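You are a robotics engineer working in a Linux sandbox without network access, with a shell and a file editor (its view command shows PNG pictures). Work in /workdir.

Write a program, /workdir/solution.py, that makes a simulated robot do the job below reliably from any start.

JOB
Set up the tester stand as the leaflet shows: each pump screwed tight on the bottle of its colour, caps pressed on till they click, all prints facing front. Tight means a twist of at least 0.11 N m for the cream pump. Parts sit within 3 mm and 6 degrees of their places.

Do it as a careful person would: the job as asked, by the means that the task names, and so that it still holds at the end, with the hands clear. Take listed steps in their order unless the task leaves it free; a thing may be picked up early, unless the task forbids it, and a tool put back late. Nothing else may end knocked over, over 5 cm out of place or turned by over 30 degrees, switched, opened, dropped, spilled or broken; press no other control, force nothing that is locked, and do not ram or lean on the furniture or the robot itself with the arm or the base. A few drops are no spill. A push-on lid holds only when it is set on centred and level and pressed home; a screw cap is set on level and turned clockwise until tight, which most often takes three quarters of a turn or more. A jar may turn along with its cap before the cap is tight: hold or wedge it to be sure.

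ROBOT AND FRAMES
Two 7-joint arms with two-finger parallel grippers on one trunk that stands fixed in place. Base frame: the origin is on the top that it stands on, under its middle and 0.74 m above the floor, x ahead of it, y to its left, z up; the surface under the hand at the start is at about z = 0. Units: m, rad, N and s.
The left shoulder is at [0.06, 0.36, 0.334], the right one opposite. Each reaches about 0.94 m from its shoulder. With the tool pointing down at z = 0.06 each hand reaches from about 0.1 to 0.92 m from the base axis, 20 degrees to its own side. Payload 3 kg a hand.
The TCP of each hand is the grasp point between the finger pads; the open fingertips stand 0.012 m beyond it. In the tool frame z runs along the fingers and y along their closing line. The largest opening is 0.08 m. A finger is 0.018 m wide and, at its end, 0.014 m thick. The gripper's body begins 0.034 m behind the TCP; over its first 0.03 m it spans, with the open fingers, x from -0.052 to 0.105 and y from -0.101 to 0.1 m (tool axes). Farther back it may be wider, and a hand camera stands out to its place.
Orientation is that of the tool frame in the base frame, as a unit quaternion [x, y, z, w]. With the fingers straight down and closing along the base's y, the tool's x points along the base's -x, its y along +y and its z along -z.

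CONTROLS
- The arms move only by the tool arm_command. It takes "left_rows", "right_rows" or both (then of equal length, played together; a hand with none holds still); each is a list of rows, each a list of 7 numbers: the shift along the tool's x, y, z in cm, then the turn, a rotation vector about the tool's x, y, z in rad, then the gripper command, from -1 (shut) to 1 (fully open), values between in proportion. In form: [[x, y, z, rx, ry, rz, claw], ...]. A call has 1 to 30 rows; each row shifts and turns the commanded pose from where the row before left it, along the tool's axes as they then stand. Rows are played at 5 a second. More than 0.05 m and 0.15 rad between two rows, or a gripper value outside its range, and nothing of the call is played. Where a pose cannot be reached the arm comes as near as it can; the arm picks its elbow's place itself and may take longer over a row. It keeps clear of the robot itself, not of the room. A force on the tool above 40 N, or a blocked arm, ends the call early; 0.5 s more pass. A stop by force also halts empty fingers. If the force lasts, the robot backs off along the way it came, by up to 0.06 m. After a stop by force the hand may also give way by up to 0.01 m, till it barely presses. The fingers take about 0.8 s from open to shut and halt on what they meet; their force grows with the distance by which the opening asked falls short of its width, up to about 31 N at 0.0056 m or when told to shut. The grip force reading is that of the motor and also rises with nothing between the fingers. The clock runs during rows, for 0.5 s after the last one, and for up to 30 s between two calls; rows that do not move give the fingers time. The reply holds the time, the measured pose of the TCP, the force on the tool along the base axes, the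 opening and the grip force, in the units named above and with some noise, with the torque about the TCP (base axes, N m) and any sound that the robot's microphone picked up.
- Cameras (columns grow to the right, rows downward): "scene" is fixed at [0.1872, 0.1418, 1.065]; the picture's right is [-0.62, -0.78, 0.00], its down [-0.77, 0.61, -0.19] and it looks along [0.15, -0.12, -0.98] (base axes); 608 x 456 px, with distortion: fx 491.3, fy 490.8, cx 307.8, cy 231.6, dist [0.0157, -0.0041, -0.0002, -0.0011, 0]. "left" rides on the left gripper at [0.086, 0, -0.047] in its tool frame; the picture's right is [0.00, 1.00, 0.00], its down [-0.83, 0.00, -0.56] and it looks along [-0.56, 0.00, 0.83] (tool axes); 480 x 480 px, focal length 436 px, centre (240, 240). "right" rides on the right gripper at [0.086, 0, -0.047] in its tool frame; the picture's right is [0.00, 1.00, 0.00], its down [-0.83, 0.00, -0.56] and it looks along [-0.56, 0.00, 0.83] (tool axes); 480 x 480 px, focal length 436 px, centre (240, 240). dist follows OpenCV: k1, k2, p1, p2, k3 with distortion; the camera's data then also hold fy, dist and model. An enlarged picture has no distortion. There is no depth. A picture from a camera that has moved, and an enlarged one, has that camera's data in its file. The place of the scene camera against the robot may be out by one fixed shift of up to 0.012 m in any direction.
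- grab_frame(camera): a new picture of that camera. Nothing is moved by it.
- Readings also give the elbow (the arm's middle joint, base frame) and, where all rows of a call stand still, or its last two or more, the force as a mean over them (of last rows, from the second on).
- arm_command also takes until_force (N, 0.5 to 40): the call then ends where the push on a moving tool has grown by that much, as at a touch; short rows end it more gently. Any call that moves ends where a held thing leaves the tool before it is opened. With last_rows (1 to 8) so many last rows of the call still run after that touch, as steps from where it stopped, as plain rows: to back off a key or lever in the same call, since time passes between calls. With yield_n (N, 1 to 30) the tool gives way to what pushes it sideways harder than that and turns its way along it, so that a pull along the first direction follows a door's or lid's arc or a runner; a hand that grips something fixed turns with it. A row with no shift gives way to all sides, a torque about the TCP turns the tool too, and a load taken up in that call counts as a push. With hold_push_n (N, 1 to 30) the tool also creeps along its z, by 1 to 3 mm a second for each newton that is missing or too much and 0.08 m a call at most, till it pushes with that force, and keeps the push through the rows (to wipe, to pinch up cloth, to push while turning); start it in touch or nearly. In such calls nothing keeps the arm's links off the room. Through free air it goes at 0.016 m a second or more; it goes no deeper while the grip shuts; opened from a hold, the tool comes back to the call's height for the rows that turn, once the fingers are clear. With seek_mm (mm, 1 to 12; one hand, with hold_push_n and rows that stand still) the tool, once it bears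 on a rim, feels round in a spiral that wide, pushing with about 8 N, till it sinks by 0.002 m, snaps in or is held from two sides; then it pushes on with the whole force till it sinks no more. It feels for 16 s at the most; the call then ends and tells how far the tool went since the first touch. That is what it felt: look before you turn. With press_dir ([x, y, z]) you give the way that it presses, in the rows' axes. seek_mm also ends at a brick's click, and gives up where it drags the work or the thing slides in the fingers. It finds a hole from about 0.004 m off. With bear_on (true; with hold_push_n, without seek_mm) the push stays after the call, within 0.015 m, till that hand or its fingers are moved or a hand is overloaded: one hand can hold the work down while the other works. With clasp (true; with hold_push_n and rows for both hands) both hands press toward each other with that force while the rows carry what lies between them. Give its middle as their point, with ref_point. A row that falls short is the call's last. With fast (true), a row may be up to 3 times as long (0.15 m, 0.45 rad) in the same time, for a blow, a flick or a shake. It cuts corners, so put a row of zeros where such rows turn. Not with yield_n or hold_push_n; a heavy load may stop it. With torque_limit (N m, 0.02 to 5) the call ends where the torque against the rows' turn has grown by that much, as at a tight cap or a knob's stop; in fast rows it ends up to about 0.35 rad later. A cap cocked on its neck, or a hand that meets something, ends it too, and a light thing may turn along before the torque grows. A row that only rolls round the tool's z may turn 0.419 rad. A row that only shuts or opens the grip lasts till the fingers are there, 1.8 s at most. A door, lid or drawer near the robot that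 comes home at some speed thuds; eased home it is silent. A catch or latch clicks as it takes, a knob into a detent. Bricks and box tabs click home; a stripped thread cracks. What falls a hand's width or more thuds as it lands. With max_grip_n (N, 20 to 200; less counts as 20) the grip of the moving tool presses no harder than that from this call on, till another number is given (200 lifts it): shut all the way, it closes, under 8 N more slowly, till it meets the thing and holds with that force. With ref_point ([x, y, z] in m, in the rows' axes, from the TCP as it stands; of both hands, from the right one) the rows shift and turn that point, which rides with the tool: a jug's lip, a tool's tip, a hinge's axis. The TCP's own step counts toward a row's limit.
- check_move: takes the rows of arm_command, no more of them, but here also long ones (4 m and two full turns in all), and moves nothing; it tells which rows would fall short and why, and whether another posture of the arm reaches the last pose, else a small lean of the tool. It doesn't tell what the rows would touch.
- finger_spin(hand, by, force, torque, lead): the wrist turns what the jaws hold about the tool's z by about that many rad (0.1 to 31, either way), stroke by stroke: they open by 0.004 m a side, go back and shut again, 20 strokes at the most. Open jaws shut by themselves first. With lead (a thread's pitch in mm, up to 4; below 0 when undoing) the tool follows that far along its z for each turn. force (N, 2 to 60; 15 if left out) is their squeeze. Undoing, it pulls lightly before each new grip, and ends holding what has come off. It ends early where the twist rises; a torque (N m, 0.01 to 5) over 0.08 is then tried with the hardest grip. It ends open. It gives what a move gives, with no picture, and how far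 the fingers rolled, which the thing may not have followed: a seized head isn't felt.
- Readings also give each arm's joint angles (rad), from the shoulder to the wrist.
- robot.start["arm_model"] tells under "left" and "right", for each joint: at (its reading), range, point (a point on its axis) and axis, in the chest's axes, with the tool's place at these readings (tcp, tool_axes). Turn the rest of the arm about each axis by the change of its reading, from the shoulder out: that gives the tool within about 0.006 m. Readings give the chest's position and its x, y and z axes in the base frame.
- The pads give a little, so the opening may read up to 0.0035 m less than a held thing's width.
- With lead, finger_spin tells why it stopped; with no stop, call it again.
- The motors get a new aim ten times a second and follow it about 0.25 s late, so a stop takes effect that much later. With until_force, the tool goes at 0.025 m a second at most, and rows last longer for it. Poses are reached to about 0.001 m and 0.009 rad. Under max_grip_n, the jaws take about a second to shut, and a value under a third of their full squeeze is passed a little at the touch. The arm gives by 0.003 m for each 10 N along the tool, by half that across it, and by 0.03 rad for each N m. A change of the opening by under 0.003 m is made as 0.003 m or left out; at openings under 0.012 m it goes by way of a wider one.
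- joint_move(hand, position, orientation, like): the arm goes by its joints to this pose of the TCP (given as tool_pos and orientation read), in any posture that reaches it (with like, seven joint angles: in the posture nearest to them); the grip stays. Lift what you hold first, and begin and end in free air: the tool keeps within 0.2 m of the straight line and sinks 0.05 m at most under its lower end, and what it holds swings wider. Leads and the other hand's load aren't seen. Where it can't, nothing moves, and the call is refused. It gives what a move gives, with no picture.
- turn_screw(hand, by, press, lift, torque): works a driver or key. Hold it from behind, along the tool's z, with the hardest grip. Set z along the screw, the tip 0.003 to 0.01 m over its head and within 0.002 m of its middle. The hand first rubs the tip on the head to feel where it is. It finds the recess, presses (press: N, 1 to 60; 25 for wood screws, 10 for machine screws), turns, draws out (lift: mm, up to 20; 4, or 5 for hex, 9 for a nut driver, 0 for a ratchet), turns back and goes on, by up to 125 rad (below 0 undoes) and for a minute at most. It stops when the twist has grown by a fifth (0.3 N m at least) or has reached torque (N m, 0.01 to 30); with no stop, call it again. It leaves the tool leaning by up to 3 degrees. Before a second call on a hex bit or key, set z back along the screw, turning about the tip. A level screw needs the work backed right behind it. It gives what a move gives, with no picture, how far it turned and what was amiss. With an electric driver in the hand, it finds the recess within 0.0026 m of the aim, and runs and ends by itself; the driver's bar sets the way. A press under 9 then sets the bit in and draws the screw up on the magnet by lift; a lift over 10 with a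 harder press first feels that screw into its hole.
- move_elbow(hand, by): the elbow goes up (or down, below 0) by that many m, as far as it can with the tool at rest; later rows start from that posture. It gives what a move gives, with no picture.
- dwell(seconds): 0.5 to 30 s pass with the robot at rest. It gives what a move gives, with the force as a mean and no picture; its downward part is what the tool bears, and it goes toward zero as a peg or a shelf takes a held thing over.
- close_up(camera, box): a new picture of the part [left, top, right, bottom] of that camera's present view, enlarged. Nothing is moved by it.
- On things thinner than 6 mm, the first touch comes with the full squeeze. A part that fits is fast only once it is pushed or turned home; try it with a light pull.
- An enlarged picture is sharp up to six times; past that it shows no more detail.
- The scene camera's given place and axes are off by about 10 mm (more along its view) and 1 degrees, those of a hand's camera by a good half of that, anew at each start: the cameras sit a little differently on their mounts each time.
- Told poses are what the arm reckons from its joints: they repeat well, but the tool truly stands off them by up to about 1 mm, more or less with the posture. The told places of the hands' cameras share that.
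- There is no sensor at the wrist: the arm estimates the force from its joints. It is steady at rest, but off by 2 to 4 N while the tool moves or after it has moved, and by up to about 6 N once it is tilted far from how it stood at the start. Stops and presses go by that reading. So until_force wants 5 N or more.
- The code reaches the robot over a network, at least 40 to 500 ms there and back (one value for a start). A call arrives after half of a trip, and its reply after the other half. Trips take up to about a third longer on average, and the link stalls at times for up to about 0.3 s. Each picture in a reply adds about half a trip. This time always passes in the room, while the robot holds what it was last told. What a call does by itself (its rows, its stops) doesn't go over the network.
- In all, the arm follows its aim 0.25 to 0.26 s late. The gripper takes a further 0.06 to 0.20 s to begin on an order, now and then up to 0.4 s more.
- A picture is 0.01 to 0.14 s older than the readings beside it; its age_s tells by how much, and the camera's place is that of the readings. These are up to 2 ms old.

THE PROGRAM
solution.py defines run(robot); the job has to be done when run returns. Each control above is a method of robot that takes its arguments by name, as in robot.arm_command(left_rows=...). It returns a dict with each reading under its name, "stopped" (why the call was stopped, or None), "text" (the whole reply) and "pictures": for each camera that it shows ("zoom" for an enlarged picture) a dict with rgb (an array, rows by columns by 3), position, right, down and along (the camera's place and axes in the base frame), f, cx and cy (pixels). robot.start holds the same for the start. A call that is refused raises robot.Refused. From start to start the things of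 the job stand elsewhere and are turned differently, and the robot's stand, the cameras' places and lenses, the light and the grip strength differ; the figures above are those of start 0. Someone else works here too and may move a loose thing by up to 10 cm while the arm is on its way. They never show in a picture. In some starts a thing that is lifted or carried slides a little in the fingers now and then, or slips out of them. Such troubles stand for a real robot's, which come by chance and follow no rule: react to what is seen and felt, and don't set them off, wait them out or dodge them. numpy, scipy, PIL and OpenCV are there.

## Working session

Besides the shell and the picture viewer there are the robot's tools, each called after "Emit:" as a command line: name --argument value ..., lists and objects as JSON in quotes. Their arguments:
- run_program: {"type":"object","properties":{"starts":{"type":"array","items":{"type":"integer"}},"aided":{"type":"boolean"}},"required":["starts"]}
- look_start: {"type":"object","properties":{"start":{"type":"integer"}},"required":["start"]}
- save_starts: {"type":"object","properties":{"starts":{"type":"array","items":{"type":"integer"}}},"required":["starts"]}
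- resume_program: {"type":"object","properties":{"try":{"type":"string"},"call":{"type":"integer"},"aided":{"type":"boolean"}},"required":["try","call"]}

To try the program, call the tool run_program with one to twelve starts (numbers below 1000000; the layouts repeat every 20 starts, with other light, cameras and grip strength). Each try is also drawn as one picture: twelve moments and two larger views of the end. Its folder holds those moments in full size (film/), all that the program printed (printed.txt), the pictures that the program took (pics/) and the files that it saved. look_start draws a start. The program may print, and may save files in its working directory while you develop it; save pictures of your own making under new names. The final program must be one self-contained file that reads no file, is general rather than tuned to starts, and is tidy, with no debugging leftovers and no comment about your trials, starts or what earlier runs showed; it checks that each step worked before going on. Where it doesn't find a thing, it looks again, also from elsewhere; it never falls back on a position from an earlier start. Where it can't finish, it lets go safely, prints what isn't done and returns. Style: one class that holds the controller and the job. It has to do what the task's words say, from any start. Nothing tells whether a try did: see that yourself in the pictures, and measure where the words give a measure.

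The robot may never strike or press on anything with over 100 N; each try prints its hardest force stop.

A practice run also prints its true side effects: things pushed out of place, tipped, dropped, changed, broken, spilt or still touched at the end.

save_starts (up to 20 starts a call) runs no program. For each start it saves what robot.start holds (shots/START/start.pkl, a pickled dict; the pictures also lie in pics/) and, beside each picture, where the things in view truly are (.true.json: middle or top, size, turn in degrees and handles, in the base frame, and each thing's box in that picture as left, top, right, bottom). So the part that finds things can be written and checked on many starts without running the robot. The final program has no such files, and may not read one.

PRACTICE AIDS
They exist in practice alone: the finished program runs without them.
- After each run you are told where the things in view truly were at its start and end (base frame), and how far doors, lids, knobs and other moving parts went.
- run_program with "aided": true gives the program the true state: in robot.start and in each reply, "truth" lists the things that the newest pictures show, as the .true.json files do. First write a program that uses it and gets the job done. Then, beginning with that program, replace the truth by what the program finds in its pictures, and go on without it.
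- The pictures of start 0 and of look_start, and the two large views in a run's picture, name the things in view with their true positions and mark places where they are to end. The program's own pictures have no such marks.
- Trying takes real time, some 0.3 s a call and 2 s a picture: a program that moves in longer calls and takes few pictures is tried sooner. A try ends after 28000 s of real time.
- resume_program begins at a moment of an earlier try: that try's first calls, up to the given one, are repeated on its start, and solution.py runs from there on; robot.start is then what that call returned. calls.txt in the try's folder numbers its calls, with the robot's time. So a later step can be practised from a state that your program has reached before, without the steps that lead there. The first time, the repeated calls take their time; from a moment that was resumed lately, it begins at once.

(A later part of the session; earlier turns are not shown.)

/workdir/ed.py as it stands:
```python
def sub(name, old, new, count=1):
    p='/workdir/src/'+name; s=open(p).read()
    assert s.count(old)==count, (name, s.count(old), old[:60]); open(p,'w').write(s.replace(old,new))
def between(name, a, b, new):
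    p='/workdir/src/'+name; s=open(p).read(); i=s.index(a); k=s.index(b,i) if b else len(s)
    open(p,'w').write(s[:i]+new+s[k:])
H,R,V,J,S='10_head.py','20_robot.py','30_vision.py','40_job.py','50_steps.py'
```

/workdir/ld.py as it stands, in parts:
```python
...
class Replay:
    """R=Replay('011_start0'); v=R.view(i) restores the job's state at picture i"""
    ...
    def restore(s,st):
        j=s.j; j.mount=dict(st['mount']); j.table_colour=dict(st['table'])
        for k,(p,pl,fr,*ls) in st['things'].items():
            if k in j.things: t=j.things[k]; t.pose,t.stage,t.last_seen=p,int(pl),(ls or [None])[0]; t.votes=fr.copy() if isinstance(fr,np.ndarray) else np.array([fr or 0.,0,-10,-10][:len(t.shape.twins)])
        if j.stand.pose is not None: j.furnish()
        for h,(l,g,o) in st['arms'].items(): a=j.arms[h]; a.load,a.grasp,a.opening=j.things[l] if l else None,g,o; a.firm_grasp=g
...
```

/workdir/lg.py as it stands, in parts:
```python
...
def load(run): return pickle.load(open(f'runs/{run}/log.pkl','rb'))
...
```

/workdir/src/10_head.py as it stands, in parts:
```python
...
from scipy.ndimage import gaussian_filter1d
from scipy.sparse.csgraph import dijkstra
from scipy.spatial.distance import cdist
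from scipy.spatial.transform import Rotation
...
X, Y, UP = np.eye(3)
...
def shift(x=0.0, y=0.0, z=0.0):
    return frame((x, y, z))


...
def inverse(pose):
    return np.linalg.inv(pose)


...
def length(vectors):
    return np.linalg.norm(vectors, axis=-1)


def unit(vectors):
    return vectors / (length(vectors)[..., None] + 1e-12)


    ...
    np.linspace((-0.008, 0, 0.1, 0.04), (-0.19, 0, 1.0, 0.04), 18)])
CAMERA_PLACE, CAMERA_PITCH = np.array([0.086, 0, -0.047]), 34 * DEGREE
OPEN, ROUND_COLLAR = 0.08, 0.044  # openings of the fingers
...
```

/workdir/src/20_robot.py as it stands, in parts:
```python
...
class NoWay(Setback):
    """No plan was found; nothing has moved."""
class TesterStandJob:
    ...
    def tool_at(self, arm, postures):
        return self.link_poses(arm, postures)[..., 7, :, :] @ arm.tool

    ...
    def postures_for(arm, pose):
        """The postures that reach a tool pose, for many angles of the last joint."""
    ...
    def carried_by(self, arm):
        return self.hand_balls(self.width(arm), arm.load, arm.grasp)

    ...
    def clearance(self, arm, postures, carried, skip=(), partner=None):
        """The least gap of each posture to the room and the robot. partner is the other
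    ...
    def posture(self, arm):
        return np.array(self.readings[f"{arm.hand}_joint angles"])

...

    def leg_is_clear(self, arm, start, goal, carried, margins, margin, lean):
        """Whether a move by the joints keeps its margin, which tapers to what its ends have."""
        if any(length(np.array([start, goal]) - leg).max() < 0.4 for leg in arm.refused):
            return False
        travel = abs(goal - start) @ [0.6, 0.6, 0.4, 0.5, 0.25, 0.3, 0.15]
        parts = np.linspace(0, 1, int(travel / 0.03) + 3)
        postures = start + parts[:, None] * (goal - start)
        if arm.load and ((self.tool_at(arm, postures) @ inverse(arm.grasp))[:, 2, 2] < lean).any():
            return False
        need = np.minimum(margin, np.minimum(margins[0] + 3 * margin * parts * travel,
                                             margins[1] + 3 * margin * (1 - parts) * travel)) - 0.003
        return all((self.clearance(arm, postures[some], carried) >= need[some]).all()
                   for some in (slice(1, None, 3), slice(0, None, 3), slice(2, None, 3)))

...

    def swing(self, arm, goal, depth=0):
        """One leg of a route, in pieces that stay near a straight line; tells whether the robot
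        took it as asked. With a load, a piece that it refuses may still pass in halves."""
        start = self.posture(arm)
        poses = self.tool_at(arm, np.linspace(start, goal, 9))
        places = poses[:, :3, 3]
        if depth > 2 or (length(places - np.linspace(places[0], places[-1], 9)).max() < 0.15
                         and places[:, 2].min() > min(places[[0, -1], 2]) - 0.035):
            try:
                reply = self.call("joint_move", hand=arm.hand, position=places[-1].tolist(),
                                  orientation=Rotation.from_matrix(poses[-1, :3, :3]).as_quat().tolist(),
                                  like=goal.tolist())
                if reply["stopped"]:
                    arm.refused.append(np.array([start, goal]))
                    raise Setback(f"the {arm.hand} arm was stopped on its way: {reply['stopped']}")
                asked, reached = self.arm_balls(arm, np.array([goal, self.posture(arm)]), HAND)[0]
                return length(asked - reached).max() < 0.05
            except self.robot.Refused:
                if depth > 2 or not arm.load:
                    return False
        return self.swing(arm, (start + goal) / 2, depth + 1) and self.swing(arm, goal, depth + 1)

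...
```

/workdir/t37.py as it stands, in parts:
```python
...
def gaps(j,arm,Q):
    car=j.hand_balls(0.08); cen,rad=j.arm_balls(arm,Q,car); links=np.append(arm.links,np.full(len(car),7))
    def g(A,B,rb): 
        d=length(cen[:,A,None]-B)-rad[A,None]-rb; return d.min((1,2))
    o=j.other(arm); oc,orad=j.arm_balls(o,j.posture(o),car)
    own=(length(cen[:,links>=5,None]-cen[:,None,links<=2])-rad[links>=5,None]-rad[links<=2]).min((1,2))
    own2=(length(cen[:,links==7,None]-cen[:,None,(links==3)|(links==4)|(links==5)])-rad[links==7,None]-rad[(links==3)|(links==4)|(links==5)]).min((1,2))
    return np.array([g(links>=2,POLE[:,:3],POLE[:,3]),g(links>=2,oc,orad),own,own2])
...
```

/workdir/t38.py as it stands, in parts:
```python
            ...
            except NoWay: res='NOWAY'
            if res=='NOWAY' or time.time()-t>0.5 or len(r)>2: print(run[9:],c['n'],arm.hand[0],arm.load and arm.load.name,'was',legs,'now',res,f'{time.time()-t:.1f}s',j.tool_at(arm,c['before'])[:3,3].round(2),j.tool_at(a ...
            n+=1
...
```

```bash
cd /workdir && cp src/20_robot.py /tmp/20_prm.py && python - <<'EOF'
from ed import *
between(R,"    def leg_is_clear(","    def swing(",'''    def passable(self, arm, ends, margin):
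        """A test for postures on a route: they keep a margin, which tapers to what the route's
        ends have, and hold a bottle about as upright as those do."""
        carried = self.carried_by(arm)
        margins = self.clearance(arm, ends, carried)

        def lean(postures):
            bottle = arm.load and arm.load.kind == "bottle"
            return (self.tool_at(arm, postures) @ inverse(arm.grasp))[:, 2, 2] if bottle else np.ones(len(postures))

        def test(postures):
            need = np.minimum(margin, (margins + 3 * margin * abs(postures[:, None] - ends) @ LEVERS).min(1))
            return (self.clearance(arm, postures, carried) > need - 0.003) & (lean(postures) > lean(ends).min() - 0.25)

        return test

    @staticmethod
    def advance(arm, start, goal, passable):
        """The posture up to which a move by the joints gets on its way to the goal."""
        line = np.linspace(start, goal, int(abs(goal - start) @ LEVERS / 0.03) + 3)
        for first in range(1, len(line), 12):
            blocked = np.flatnonzero(~passable(line[first:first + 12]))
            if len(blocked):
                goal = line[max(0, first + blocked[0] - 3)]
                break
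        legs = np.array([(start, goal), (goal, start)])
        return start if any(length(legs - leg).max(1).min() < 0.4 for leg in arm.refused) else goal

    def waypoints(self, arm, start, goal, scatter):
        """Postures to steer for between two others: likely ones, then scattered ones. These do
        not lean far back, as the robot would then pick another place for the elbow."""
        found = arm.visited[-12:]
        for end in (start, goal):
            pose = self.tool_at(arm, end)
            inward = unit((arm.base - pose[:3, 3]) * [1, 1, 0])
            for up, back in ((0.07, 0), (0.16, 0), (0.1, 0.12), (0.1, -0.12), (0.28, 0)):
                postures = self.postures_for(arm, shift(*up * UP + back * inward) @ pose)
                if len(postures):
                    found.append(postures[length(postures - end).argmin()])
        for blend in np.linspace(start, goal, 5):
            for shoulder, elbow in ((-0.3, 2.2), (-0.7, 2.4), (-1.2, 2.3), (0.0, 1.7)):
                found.append([blend[0] + blend[2], shoulder, 0, elbow, 0, np.pi - elbow - shoulder, blend[6]])
        found = np.array(sorted(found, key=lambda posture: length(posture - start) + length(posture - goal)))
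        strays = found[self.random.integers(len(found), size=scatter)] + self.random.normal(0, 0.6, (scatter, 7))
        strays[:, 1] = np.clip(strays[:, 1], -0.85, 1.1)
        return np.clip(np.vstack([goal, found, strays]), arm.limits[:, 0] + 0.12, arm.limits[:, 1] - 0.12)

    def route(self, arm, goal):
        """Postures that lead to the goal clear of everything. Two trees of moves grow from its
        ends till they meet; then the corners are cut."""
        start = self.posture(arm)
        for margin, scatter in ((0.025, 80), (0.014, 200), (0.008, 500)):
            passable = self.passable(arm, np.array([start, goal]), margin)
            if self.advance(arm, start, goal, passable) is goal:
                return [goal]
            trees = [[start]], [[goal]]
            for count, target in enumerate(self.waypoints(arm, start, goal, scatter)):
                branches = {}
                for side in (count % 2, 1 - count % 2):
                    nearest = min(trees[side], key=lambda branch: abs(branch[-1] - target) @ LEVERS)
                    aim, target = target, self.advance(arm, nearest[-1], target, passable)
                    branches[side] = nearest + [target]
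                    if length(target - nearest[-1]) > 0.1:
                        trees[side].append(branches[side])
                if target is aim:
                    path, found = branches[0][:-1] + branches[1][::-1], []
                    while len(path) > 1:
                        path = path[next((index for index in range(len(path) - 1, 1, -1)
                                          if self.advance(arm, path[0], path[index], passable) is path[index]), 1):]
                        found.append(path[0])
                    return found
        arm.shunned.append(goal)
        raise NoWay(f"the {arm.hand} arm finds no clear way")

''')
sub(H,"from scipy.sparse.csgraph import dijkstra\n","")
sub(H,"CAMERA_PLACE, CAMERA_PITCH","LEVERS = np.array([0.6, 0.6, 0.4, 0.5, 0.25, 0.3, 0.15])  # how far each joint moves the arm, m per rad\nCAMERA_PLACE, CAMERA_PITCH")
EOF
sed -i 's/time.time()-t>0.5 or len(r)>2/time.time()-t>1 or len(r)>3/' t38.py
(OMP_NUM_THREADS=1 timeout 500 python t38.py 019_start{29,33,21,14} > o1.txt &  OMP_NUM_THREADS=1 timeout 500 python t38.py 019_start{30,31,36,39} > o2.txt; wait); cat o1.txt o2.txt
```

```text
29 43 l None was 5.0 now 4 zmax 0.75 len 6.1 0.3s [-0.13  0.09  0.35] [ 0.12 -0.11  0.35]
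29 125 r None was 3.0 now 4 zmax 0.59 len 7.9 2.3s [ 0.26 -0.04  0.21] [-0.15  0.14  0.19]
29 129 r None was 4.0 now 4 zmax 1.09 len 8.4 2.3s [-0.15  0.14  0.19] [ 0.05 -0.74  0.41]
29 134 l None was 3.0 now 3 zmax 0.48 len 4.2 1.7s [0.22 0.36 0.55] [-0.12  0.14  0.21]
29 146 l pink bottle was 4.0 now 3 zmax 0.57 len 6.7 1.3s [-0.11  0.14  0.21] [ 0.32 -0.1   0.21]
29 531 r block was 2.5 now 3 zmax 0.44 len 4.5 1.4s [ 0.51 -0.59  0.16] [ 0.25 -0.11  0.16]
33 57 l None was 3.0 now 4 zmax 0.78 len 6.2 0.6s [ 0.34 -0.24  0.28] [0.06 0.52 0.55]
33 133 l None was 2.0 now 2 zmax 0.51 len 3.9 1.3s [ 0.13 -0.01  0.19] [0.08 0.08 0.13]
33 180 l None was 2.0 now 3 zmax 0.57 len 7.1 1.2s [ 0.12 -0.04  0.19] [0.08 0.08 0.13]
21 177 r pink bottle was 3.0 now 3 zmax 0.63 len 3.4 1.2s [0.22 0.17 0.13] [ 0.36 -0.2   0.21]
21 237 l None was 4.0 now 3 zmax 0.79 len 7.7 1.9s [0.06 0.52 0.55] [ 0.37 -0.02  0.35]
21 255 l None was 4.0 now 4 zmax 0.66 len 7.1 2.3s [ 0.37 -0.02  0.35] [0.06 0.52 0.55]
21 260 r None was 4.0 now 4 zmax 0.48 len 4.6 0.3s [ 0.36 -0.12  0.24] [ 0.36 -0.11  0.19]
21 405 l None was 4.0 now 4 zmax 0.77 len 7.2 1.4s [0.06 0.52 0.55] [ 0.36 -0.28  0.19]
21 455 l None was 2.0 now 4 zmax 0.79 len 5.8 0.9s [ 0.36 -0.29  0.19] [0.06 0.52 0.55]
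21 642 r block was 2.5 now 3 zmax 0.48 len 9.2 5.0s [ 0.45 -0.62  0.16] [ 0.3  -0.16  0.16]
21 661 r None was 2.0 now 2 zmax 0.55 len 4.8 1.1s [ 0.3  -0.16  0.16] [0.56 0.   0.39]
14 220 l None was 2.0 now 1 zmax 0.28 len 5.2 1.2s [0.05 0.74 0.41] [0.29 0.1  0.28]
14 233 l None was 2.0 now NOWAY 7.6s [0.29 0.1  0.28] [0.05 0.74 0.41]
60
30 158 l None was 2.0 now 3 zmax 0.17 len 6.8 4.9s [0.36 0.36 0.21] [0.31 0.36 0.13]
30 171 l orange bottle was 3.5 now NOWAY 9.5s [0.31 0.36 0.13] [0.36 0.01 0.21]
31 511 l block was 4.0 now 2 zmax 0.69 len 8.2 1.1s [0.12 0.61 0.1 ] [0.3  0.16 0.16]
36 425 r None was 3.5 now 2 zmax 0.50 len 5.5 1.3s [ 0.36 -0.1   0.23] [ 0.2  -0.32  0.07]
68
```

```bash
cd /workdir && cat > t39.py <<'EOF'
from ld import *
exec(open('t37.py').read().split('ok=[]')[0].split('from ld import *')[1])
for run,n,m in (('019_start14',233,235),('019_start30',171,175),('019_start30',158,160),('019_start21',255,259),('019_start21',642,645)):
    R=Replay(run); j=R.j
    for c in R.d['calls']:
        if n<=c['n']<m and c['control']=='joint_move' and c['by']!='REFUSED':
            R.restore(R.log[c['p']]['state']); j.floor=0
            j.readings=c['reply']; arm=j.arms[c['hand']]; like=np.array(c['k']['like']); Q=np.linspace(c['before'],like,7); G=gaps(j,arm,Q)
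            print(run[9:],c['n'],c['hand'][0],c['by'][-24:],c['before'].round(2),like.round(2),'\n   clear',j.clearance(arm,Q,j.carried_by(arm)).round(3),'pole/other/own',G.min(1).round(3)[:3])
EOF
OMP_NUM_THREADS=1 python t39.py; sed -n '/^21[5-9] /p;/^22[0-3] /p' runs/019_start14/moves.txt | cut -c1-120
```

```text
14 233 l ke_turn<tighten<attempt< [ 1.46 -0.49 -0.44  2.62  2.62 -0.47 -2.68] [ 0.19 -0.72 -0.12  2.77  1.3  -0.15 -2.07] 
   clear [0.001 0.022 0.054 0.06  0.06  0.06  0.06 ] pole/other/own [0.202 0.008 0.088]
14 234 l ke_turn<tighten<attempt< [ 0.2  -0.73 -0.13  2.78  1.24 -0.15 -2.02] [-1.09 -0.95  0.19  2.92 -0.02  0.18 -1.46] 
   clear [0.06 0.06 0.06 0.06 0.06 0.06 0.06] pole/other/own [0.065 0.193 0.077]
30 171 l n<hover<set_in<install<a [-1.   -0.29  0.69  2.98 -2.07 -0.26 -1.22] [-0.41 -0.4  -0.59  2.77 -2.74 -0.43 -1.79] 
   clear [0.003 0.019 0.036 0.055 0.06  0.06  0.06 ] pole/other/own [ 0.203  0.34  -0.007]
30 172 l vel<take_turn<hover<set_ [-0.43 -0.4  -0.58  2.77 -2.71 -0.43 -1.83] [-0.22 -0.37 -0.32  2.72 -2.06 -0.15 -1.91] 
   clear [0.06  0.06  0.06  0.06  0.046 0.024 0.018] pole/other/own [0.211 0.401 0.053]
30 173 l vel<take_turn<hover<set_ [-0.21 -0.37 -0.32  2.71 -2.08 -0.15 -1.89] [-0.   -0.35 -0.05  2.67 -1.41  0.13 -2.  ] 
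   clear [0.018 0.029 0.05  0.06  0.06  0.058 0.055] pole/other/own [0.227 0.395 0.066]
30 174 l ke_turn<hover<set_in<ins [ 0.01 -0.35 -0.06  2.67 -1.42  0.12 -2.  ] [ 0.43 -0.3   0.48  2.57 -0.1   0.68 -2.17] 
   clear [0.055 0.054 0.06  0.06  0.06  0.06  0.06 ] pole/other/own [0.154 0.179 0.08 ]
30 158 l n<take<take<fetch<instal [ 0.81 -0.91 -0.95  2.92 -0.83  1.06 -2.43] [-0.18 -1.61 -0.46  2.92 -1.17  0.76 -2.51] 
   clear [0.02  0.02  0.021 0.022 0.023 0.024 0.026] pole/other/own [0.218 0.465 0.01 ]
30 159 l n<take<take<fetch<instal [-1.12 -1.02 -0.08  2.52 -2.48 -0.57 -0.88] [-0.83 -0.22  0.59  2.9  -2.38 -0.22 -0.85] 
   clear [0.057 0.06  0.06  0.06  0.06  0.031 0.012] pole/other/own [0.057 0.217 0.003]
21 255 l n<tighten<attempt<attemp [ 1.55 -0.36 -0.68  2.39 -0.04  0.84 -0.76] [ 1.09 -0.3  -0.9   2.27 -0.13  2.02 -0.43] 
   clear [0.037 0.038 0.039 0.042 0.044 0.047 0.05 ] pole/other/own [0.244 0.049 0.129]
21 256 l n<tighten<attempt<attemp [ 1.08 -0.3  -0.89  2.27 -0.13  2.02 -0.43] [-0.81  0.31  0.68  1.75  0.28  1.58  1.18] 
   clear [0.049 0.045 0.057 0.06  0.06  0.044 0.035] pole/other/own [0.267 0.288 0.129]
21 257 l ke_turn<tighten<attempt< [-0.82  0.31  0.69  1.75  0.27  1.58  1.18] [-1.03 -0.19  0.95  1.45 -0.52  1.8   0.37] 
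   clear [0.035 0.045 0.06  0.06  0.06  0.056 0.051] pole/other/own [0.232 0.418 0.19 ]
21 258 l ke_turn<tighten<attempt< [-1.05 -0.19  0.96  1.45 -0.51  1.8   0.36] [-1.24 -0.68  1.21  1.15 -1.3   2.02 -0.44] 
   clear [0.051 0.05  0.044 0.04  0.044 0.053 0.06 ] pole/other/own [0.101 0.285 0.185]
21 642 r ke_turn<hover<set_in<ins [-0.18  0.08 -0.4   2.49  0.06  0.58  1.76] [ 0.24 -0.35  0.08  2.66  0.03  0.8   1.42] 
   clear [0.06  0.06  0.058 0.038 0.054 0.06  0.06 ] pole/other/own [0.218 0.215 0.122]
21 643 r ke_turn<hover<set_in<ins [ 0.23 -0.35  0.09  2.66  0.04  0.81  1.42] [ 0.67 -0.78  0.56  2.84  0.01  1.03  1.09] 
   clear [0.06  0.06  0.06  0.06  0.06  0.036 0.008] pole/other/own [0.058 0.015 0.082]
21 644 r ke_turn<hover<set_in<ins [ 0.67 -0.77  0.56  2.83  0.01  1.03  1.09] [ 1.58 -0.11 -0.65  2.76 -1.17  0.3  -0.26] 
   clear [0.006 0.008 0.011 0.018 0.032 0.054 0.058] pole/other/own [0.057 0.013 0.048]
215 403s p52 r joint swing<travel<take_turn<hover<set_in<install<a [0.3646, -0.0002, 0.2313] F [-1.1, -0.5, -1.6] w 0.02
216 404s p52 r arm_c glide<hover<set_in<install<attempt<attempt<wo [0.3648, -0.0003, 0.2313] F [-0.4, -0.3, -1.5] w 0.02
218 406s p53 r arm_c glide<hover<set_in<install<attempt<attempt<wo [0.364, -0.001, 0.1919] F [-2.0, -0.3, 0.8] w 0.0269 
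220 412s p54 l joint swing<travel<take_turn<look_at<side_view<meas [0.1169, 0.5987, 0.2194] F [-3.2, 0.3, -1.7] w 0.0542
221 414s p54 l joint swing<swing<travel<take_turn<look_at<side_vie [0.4853, 0.486, 0.3313] F [-4.7, 0.3, 0.5] w 0.0542  
222 417s p54 l joint swing<swing<travel<take_turn<look_at<side_vie [0.2874, 0.1037, 0.2838] F [-1.9, -2.1, -0.1] w 0.054
```

```bash
cd /workdir && cat > t40.py <<'EOF'
from ld import *
for run,n,m in (('019_start14',233,235),('019_start30',171,174),('019_start30',158,159),('019_start21',642,644)):
    R=Replay(run); j=R.j; cs=[c for c in R.d['calls'] if c['by']!='REFUSED' and c['control']=='joint_move' and n<=c['n']<=m]; c=cs[0]
    cs=[x for x in cs if x['hand']==c['hand']]
    R.restore(R.log[c['p']]['state']); j.floor=0; arm=j.arms[c['hand']]; j.readings=dict(c['reply']); j.readings[arm.hand+'_joint angles']=c['before']
    goal=np.array(cs[-1]['k']['like']); start=c['before']; print(run,n,start.round(2),goal.round(2),j.clearance(arm,np.array([start,goal]),j.carried_by(arm)))
    for margin in (0.025,0.008):
        ps=j.passable(arm,np.array([start,goal]),margin); W=j.waypoints(arm,start,goal,100)
        print('  ',margin,'free',ps(W).mean().round(2),[np.percentile([length(j.advance(arm,e,w,ps)-e) for w in W],[25,50,75,95]).round(2) for e in (start,goal)])
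    for seed in range(3):
        j.random=np.random.default_rng(seed); t=time.time()
        try: r=len(j.route(arm,goal))
        except NoWay: r='NOWAY'
        print('   seed',seed,r,f'{time.time()-t:.1f}')
EOF
OMP_NUM_THREADS=1 timeout 500 python t40.py
```

```text
019_start14 233 [ 1.46 -0.49 -0.44  2.62  2.62 -0.47 -2.68] [-1.6  -0.55  0.    2.4   0.    1.29  0.  ] [0.0013 0.06  ]
   0.025 free 0.74 [array([0.  , 0.  , 0.07, 0.19]), array([1.44, 1.93, 2.63, 3.42])]
   0.008 free 0.69 [array([0.08, 0.16, 0.27, 2.98]), array([1.61, 2.02, 2.74, 3.91])]
   seed 0 NOWAY 7.5
   seed 1 NOWAY 7.5
   seed 2 NOWAY 7.3
019_start30 171 [-1.   -0.29  0.69  2.98 -2.07 -0.26 -1.22] [ 0.43 -0.3   0.48  2.57 -0.1   0.68 -2.17] [0.0033 0.06  ]
   0.025 free 0.38 [array([0.  , 0.  , 0.04, 0.07]), array([0.76, 1.11, 1.47, 2.11])]
   0.008 free 0.42 [array([0.04, 0.07, 0.13, 0.19]), array([0.8 , 1.11, 1.61, 2.09])]
   seed 0 NOWAY 8.7
   seed 1 NOWAY 8.6
   seed 2 4 5.2
019_start30 158 [ 0.81 -0.91 -0.95  2.92 -0.83  1.06 -2.43] [-0.83 -0.22  0.59  2.9  -2.38 -0.22 -0.85] [0.0196 0.0121]
   0.025 free 0.78 [array([1.6 , 2.23, 2.62, 3.32]), array([0.  , 0.  , 0.  , 0.04])]
   0.008 free 0.8 [array([1.83, 2.2 , 2.64, 3.48]), array([0.04, 0.08, 0.12, 0.29])]
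   seed 0 2 4.0
   seed 1 NOWAY 7.1
   seed 2 2 5.9
019_start21 642 [-0.18  0.08 -0.4   2.49  0.06  0.58  1.76] [ 1.58 -0.11 -0.65  2.76 -1.17  0.3  -0.26] [0.06   0.0575]
   0.025 free 0.7 [array([0.56, 1.37, 2.05, 3.22]), array([0.24, 0.35, 0.78, 3.3 ])]
   0.008 free 0.79 [array([1.05, 1.67, 2.31, 3.14]), array([0.36, 0.58, 2.72, 3.62])]
   seed 0 3 0.3
   seed 1 3 0.3
   seed 2 3 0.3
```

```bash
cd /workdir && ls && wc -l src/*.py && cat build.sh && cat ed.py
```

```text
__pycache__
base_dev.py
build.sh
col.py
crops.py
dev.py
ed.py
ev.py
faces.pkl
fit0.npy
fitstand.py
ih.py
jm.pkl
kin_dev.py
ld.py
lg.py
meas.py
mont.py
notes.txt
o1.txt
o2.txt
pics
pv.py
r_drop.py
r_full.py
r_shelf.py
r_survey.py
room.py
runs
rv.py
shots
shp.py
shp1.py
shp2.py
shp3.py
solution.py
src
src_017
src_019
start0
survey.py
t.py
t1.py
t10.py
t11.py
t12.py
t13.py
t14.py
t15.py
t16.py
t17.py
t18.py
t19.py
t2.py
t20.py
t21.py
t22.py
t23.py
t24.py
t25.py
t26.py
t27.py
t28.py
t29.py
t3.py
t30.py
t31.py
t32.py
t33.py
t34.py
t35.py
t36.py
t37.py
t38.py
t39.py
t4.py
t40.py
t5.py
t6.py
t7.py
t8.py
t9.py
t_models.py
tk.py
vis.py
x1.py
x2.py
xh.py
   273 src/10_head.py
   432 src/20_robot.py
   577 src/30_vision.py
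   364 src/40_job.py
   225 src/50_steps.py
     5 src/90_run.py
  1876 total
#!/bin/bash
# build.sh [dev tail]
cd /workdir; cat src/[1-8]*.py > solution.py
if [ -n "$1" ]; then cat "$@" >> solution.py; else cat src/90_run.py >> solution.py; fi
python -m py_compile solution.py
def sub(name, old, new, count=1):
    p='/workdir/src/'+name; s=open(p).read()
    assert s.count(old)==count, (name, s.count(old), old[:60]); open(p,'w').write(s.replace(old,new))
def between(name, a, b, new):
    p='/workdir/src/'+name; s=open(p).read(); i=s.index(a); k=s.index(b,i) if b else len(s)
    open(p,'w').write(s[:i]+new+s[k:])
H,R,V,J,S='10_head.py','20_robot.py','30_vision.py','40_job.py','50_steps.py'
```

```bash
cd /workdir && cat src/10_head.py
```

```text
"""Sets up the hand-cream tester stand in the order of its leaflet.

Every part is found in the hand cameras by fitting a model of its shape, and is
measured again in the fingers before it is set in. Poses are 4 x 4 matrices in
the base frame. A part's own frame has its origin under its middle, z up and
its print toward -y; the stand's frame has y toward the wall.
"""
from contextlib import contextmanager, suppress
from functools import cache, partial
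from itertools import product
from types import SimpleNamespace as Record

import cv2
import numpy as np
from scipy.ndimage import gaussian_filter1d
from scipy.spatial.distance import cdist
from scipy.spatial.transform import Rotation

HANDS = ("left", "right")
COLOURS = ("green", "pink", "orange")  # from the left, as the leaflet shows them
MM = 0.001
DEGREE = np.pi / 180
X, Y, UP = np.eye(3)


def frame(place=(0, 0, 0), turn=(0, 0, 0)):
    """A pose from a place and a rotation vector."""
    pose = np.eye(4)
    pose[:3, :3] = Rotation.from_rotvec(turn).as_matrix()
    pose[:3, 3] = place
    return pose


def shift(x=0.0, y=0.0, z=0.0):
    return frame((x, y, z))


def spin(x=0.0, y=0.0, z=0.0):
    return frame(turn=(x, y, z))


def inverse(pose):
    return np.linalg.inv(pose)


def apply(pose, points):
    return points @ np.swapaxes(pose[..., :3, :3], -1, -2) + pose[..., None, :3, 3]


def turn_of(pose):
    return Rotation.from_matrix(pose[..., :3, :3]).as_rotvec()


def yaw_of(pose):
    return np.arctan2(pose[1, 0], pose[0, 0])


def tilt_of(pose):
    return np.arccos(np.clip(pose[2, 2], -1, 1))


def upright(pose):
    return pose[2, 2] > 0.8


def length(vectors):
    return np.linalg.norm(vectors, axis=-1)


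def unit(vectors):
    return vectors / (length(vectors)[..., None] + 1e-12)


def ramp(value, low, high):
    return np.clip((value - low) / (high - low), 0, 1)


def grid(xs, ys, zs, radius=0.0):
    """Balls (x, y, z, radius) on a grid; mm in, m out."""
    return np.array([(*point, radius) for point in product(xs, ys, zs)], float) * MM


def box(half_x, half_y, low, high, x=0.0, y=0.0):
    """The two far corners of a box; mm in, m out."""
    return np.array([(x - half_x, y - half_y, low), (x + half_x, y + half_y, high)]) * MM


def rounded(corners, radius):
    """Points whose hull is the box with its edges rounded by radius (mm)."""
    ways = unit(np.array([w for w in product((0, 0.5, 1), repeat=3) if max(w) == 1]))
    middle, half = corners.mean(0), (corners[1] - corners[0]) / 2 - radius * MM
    return np.concatenate([middle + np.array(sign) * (half + ways * radius * MM)
                           for sign in product((-1, 1), repeat=3)])


def circle(radius, z, count=32):
    angle = np.linspace(0, 2 * np.pi, count, endpoint=False)
    return np.stack([radius * np.cos(angle), radius * np.sin(angle), np.full(count, z)], 1) * MM


def drum(radius, low, high, bevel=0.0):
    """Points whose hull is an upright cylinder with a bevelled top (mm)."""
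    return np.concatenate([circle(radius, low), circle(radius, high - bevel),
                           circle(radius - bevel, high)])


def rim(corners):
    """The top edge of a box, as a loop of points."""
    (x0, y0, _), (x1, y1, z) = corners
    return np.array([(x0, y0, z), (x1, y0, z), (x1, y1, z), (x0, y1, z)])


def strokes(loop, facing, step=5, closed=True):
    """Rows of (point, direction, facing) along a line of points; step in mm."""
    rows = []
    for start, end in zip(loop, np.roll(loop, -1, 0) if closed else loop[1:]):
        count = max(1, int(length(end - start) / (step * MM)))
        parts = (np.arange(count) + 1) / (count + 1)
        rows += [(start + (end - start) * part, unit(end - start), facing) for part in parts]
    return np.array(rows)


def shape(hulls, boxes, lines=(), rests=(UP,), turns=1, shades=(), patches=None, twins=()):
    """A part's model: convex pieces for its outline, boxes for clearance and hiding, lines that
    show on it, the sides it can have up, how many yaws to try, boxes for what stands on it, the
    pieces that show its colour, if not all do, and the axes of half turns that leave it alike."""
    points = np.concatenate(patches or hulls or boxes)
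    extent, centre = np.ptp(points, axis=0), np.mean(boxes[0], 0)
    return Record(hulls=hulls, boxes=np.array(boxes), rests=rests, turns=turns,
                  shades=np.reshape(shades, (-1, 2, 3)), patches=patches or hulls,
                  round=turns == 1 and bool(hulls),
                  lines=np.concatenate(lines) if lines else np.zeros((0, 3, 3)),
                  corners=np.array([corner for part in boxes for corner in product(*part.T)]),
                  twins=[np.eye(4)] + [frame(centre, np.pi * axis) @ shift(*-centre) for axis in twins],
                  middle=points.min(0) + extent / 2, size=length(extent), area=np.prod(np.sort(extent)[1:]))


def resting(model, up):
    """The pose in which a part has one side up, with its middle over the table's origin."""
    pose = frame(turn=Rotation.align_vectors([UP], [up])[0].as_rotvec())
    x, y, _ = apply(pose, model.middle[None])[0]
    return shift(-x, -y, -apply(pose, model.corners)[:, 2].min()) @ pose


def stand_shape():
    wells = [(x, 0, 24.5, 18.5, 27.6, 21.6, 36) for x in (-85, 0, 85)]
    wells += [(0, -54, 62, 12, 64.6, 14.6, 20), (0, 60, 102, 3.8, 106.6, 8.4, 34)]
    plate = box(135, 75, 0, 12)
    hulls, boxes, lines = [rounded(plate, 2)], [plate, box(158, 12, 0, 8)], []
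    for x, y, in_x, in_y, out_x, out_y, top in wells:
        outer = box(out_x, out_y, 12, top, x, y)
        hulls.append(rounded(outer, 0))
        lines += [strokes(rim(outer), UP), strokes(rim(box(in_x, in_y, 12, top, x, y)), UP)]
        for side in (-1, 1):
            boxes.append(box((out_x - in_x) / 2, out_y, 0, top, x + side * (out_x + in_x) / 2, y))
            boxes.append(box(out_x, (out_y - in_y) / 2, 0, top, x, y + side * (out_y + in_y) / 2))
    return shape(hulls, boxes, lines, turns=9)


def about(axis, angles):
    """Rotation matrices about one axis."""
    angles, cross = np.asarray(angles, float)[..., None, None], np.cross(np.eye(3), axis)
    return np.eye(3) + np.sin(angles) * cross + (1 - np.cos(angles)) * (cross @ cross)


def turned(rotations, vectors):
    return np.einsum("...ij,...j->...i", rotations, vectors)


def undone(rotations):
    return np.swapaxes(rotations, -1, -2)


def angle_about(axis, source, target):
    """The turn about an axis that takes source toward target."""
    return np.arctan2(np.cross(source, target) @ axis,
                      (source * target).sum(-1) - (source @ axis) * (target @ axis))


def two_angles(outer, inner, source, target, sign):
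    """The turns about two square axes that take source to target, and whether they exist."""
    first, second = target @ outer, source @ inner
    rest = (source * source).sum(-1) - first ** 2 - second ** 2
    between = (first[..., None] * outer + second[..., None] * inner
               + (sign * np.sqrt(np.maximum(rest, 0)))[..., None] * np.cross(outer, inner))
    return angle_about(outer, between, target), angle_about(inner, source, between), rest >= 0


def pointing(yaw, pitch=0.0):
    """The tool pointing down, its camera toward yaw + 180 degrees; a pitch above 0
    swings the fingers away from the camera's side."""
    return spin(z=yaw) @ spin(y=np.pi - pitch)


def tip_depth(lean):
    """How far a fingertip's lowest edge lies under the TCP when the hand leans."""
    return 0.012 * np.cos(lean) + 0.009 * np.sin(lean)


RACK = [box(90, 35, 0, 8), box(84, 22, 66, 74), box(4, 22, 8, 66, -80), box(4, 22, 8, 66, 80)]
REST = [box(110, 30, 0, 8), box(106.6, 8.4, 8, 32)]
PUMP = [drum(14, 0, 16, 0.5), drum(10, 16, 24, 1), drum(7.4, 24, 40, 1.3)]
SHAPES = {
    "stand": stand_shape(),
    "shelf": shape([], [box(303, 115, 119, 142, y=318), box(1500, 50, 0, 1500, y=470)]),
    "leaflet": shape([], [box(258, 6, 0, 315)]),
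    "rest": shape([rounded(part, 0.5) for part in REST], REST, turns=9, shades=[box(100, 2, 32, 188)]),
    "rack": shape([rounded(part, 1) for part in RACK], RACK, turns=9, shades=[box(69, 14, 74, 114)]),
    "bottle": shape([rounded(box(21.9, 15.9, -0.3, 82.2), 5.2), np.vstack([drum(9.8, 82, 92), circle(9, 95)])],
                    [box(22, 16, 0, 82), box(10, 10, 82, 95)],
                    [strokes(circle(7.5, 95, 24), UP)], (UP, Y, X), 7, twins=[UP]),
    "pump": shape(PUMP + [drum(1.9, -60.5, 0), np.vstack([drum(4, -10, 0), circle(1.9, -16)])],
                  [box(14, 14, 0, 16), box(10, 10, 16, 24), box(7.5, 7.5, 24, 40), box(2, 2, -60, 0)],
                  rests=(X, unit(X - 0.29 * UP)), patches=PUMP),
    "cap": shape([drum(13.5, 0, 29, 1.3)], [box(13.5, 13.5, 0, 29)], rests=(UP, X), twins=[Y],
                 patches=[np.vstack([drum(13.5, 0, 5), drum(13.5, 24, 29, 1.3)])]),
    "block": shape([rounded(box(60, 10, 0, 26), 1)], [box(60, 10, 0, 26)], rests=(UP, Y, X), turns=11,
                   twins=[UP, Y, X]),
    "card": shape([rounded(box(100, 2, 0, 180), 0)], [box(100, 2, 0, 180)], rests=(), turns=2, twins=[UP]),
}
HOLDERS = {"pump": ("rack", [shift(x, 0, 0.074) for x in (-0.055, 0, 0.055)]),
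           "card": ("rest", [shift(z=0.008)])}
# What tells a part from its twins: points on its print or its opening, and the way they face.
MARKS = {"bottle": (grid(range(-14, 15, 4), [-16], range(34, 70, 4))[:, :3], -Y),
         "cap": (np.vstack([circle(11.8, 0), circle(6, 0)]), -UP),
         "block": (grid(range(-46, 47), [-10], (7, 8.5, 10, 14, 15.5, 17))[:, :3], -Y),
         "card": (grid(range(-90, 91, 10), [-2], range(124, 176, 10))[:, :3], -Y)}
LOOSE = (0.03, 0.03, 1e-6, 1e-6, 1e-6, 0.5)  # how far a fit may shift and turn a standing thing
ASKEW = (0.01, 0.01, 0.008, 0.15, 0.15, 0.15)
NEAR = (0.005, 0.005, 1e-6, 1e-6, 1e-6, 0.1)
LEVEL = (0.002, 0.002, 1e-6, 1e-6, 1e-6, 1e-6)
LEANING = (0.001, 0.0003, 1e-6, 0.02, 1e-6, 0.002)
EDGE_ERROR = 0.0003  # how far glints may move all edges of a thing in or out
MOUNT_ERROR, ARM_ERROR = np.repeat([0.007, 0.007], 3), np.repeat([0.0005, 0.001], 3)

# The hand without its fingers, as balls in the tool frame.
HAND = np.concatenate([
    grid((-9, 9), range(-95, 96, 10), [-43], 9), grid((-9, 9), range(-92, 93, 13), [-60], 12),
    grid([0], range(-80, 81, 20), [-88], 25), grid([-38], (-5, 5), (-57, -70), 16),
    grid([60], [0], [-85], 20), grid([0], [0], (-135, -175), 50),
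    grid([0], (-78, 72), [-135], 28), grid([92], [0], [-64], 32)])
POLE = np.concatenate([
    grid((-90, -55, -20, 15, 47), [0], [105], 37), grid([0], [0], (20, 55), 57),
    np.linspace((-0.008, 0, 0.1, 0.04), (-0.19, 0, 1.0, 0.04), 18)])
LEVERS = np.array([0.6, 0.6, 0.4, 0.5, 0.25, 0.3, 0.15])  # how far each joint moves the arm, m per rad
CAMERA_PLACE, CAMERA_PITCH = np.array([0.086, 0, -0.047]), 34 * DEGREE
OPEN, ROUND_COLLAR = 0.08, 0.044  # openings of the fingers


def handling(grips, pitches, clear, hover, spare, rests_at=0, ahead=0):
    """How a kind of part is handled (mm, degrees): its grips as (x, height, yaw), how the hand
    may lean, how far it must be lifted, the height over its seat at which it is last measured,
    how far each finger opens there, how far over its seat it first comes to rest, and how far
    beyond the TCP leaning fingers cross its axis."""
    return Record(grips=grips, pitches=pitches, clear=clear * MM, hover=hover * MM, spare=spare * MM,
                  rests_at=rests_at * MM, ahead=ahead * MM)


HANDLING = {
    "bottle": handling([(0, 72, yaw) for yaw in (0, 90, 180, 270)], (0, 15, 30, 45, 60), 55, 30, 5),
    "pump": handling([(0, 14.5, 0)], (0, 15, 20, 25, 35, 45), 90, 80, 7, 8, 9),
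    "cap": handling([(0, 20, 0)], (0, 15, 30, 45), 50, 30, 8, 1.8),
    "block": handling([(x, 26, yaw) for x in (-42.5, 42.5, 0) for yaw in (0, 180)], (0, 15, 30, 45), 75, 14, 3),
    "card": handling([(x, 170, yaw) for x in (0, -30, 30, -55, 55, -80, 80) for yaw in (0, 180)],
                     (0, 15), 55, 30, 1.7),
}
HIGH, TALLEST = 0.135, 0.19  # heights that clear all on the table but the card, and the card too
IN_HAND = (0.004, 0.001, 0.004, 0.004, 0.08, 0.004)  # how a held part may slide, in the tool's axes
# The finished bottles leave the hand no room over the price slot, so the block goes in
# leaning on its front edge and tips back when it is let go.
BLOCK_LEAN = shift(y=-0.0082) @ spin(x=20 * DEGREE) @ shift(y=0.01)
PITCH_OF_THREAD, TWIST, STROKE = 3.0, 0.18, 2.3  # mm, N m, rad
TRIES = 8
```

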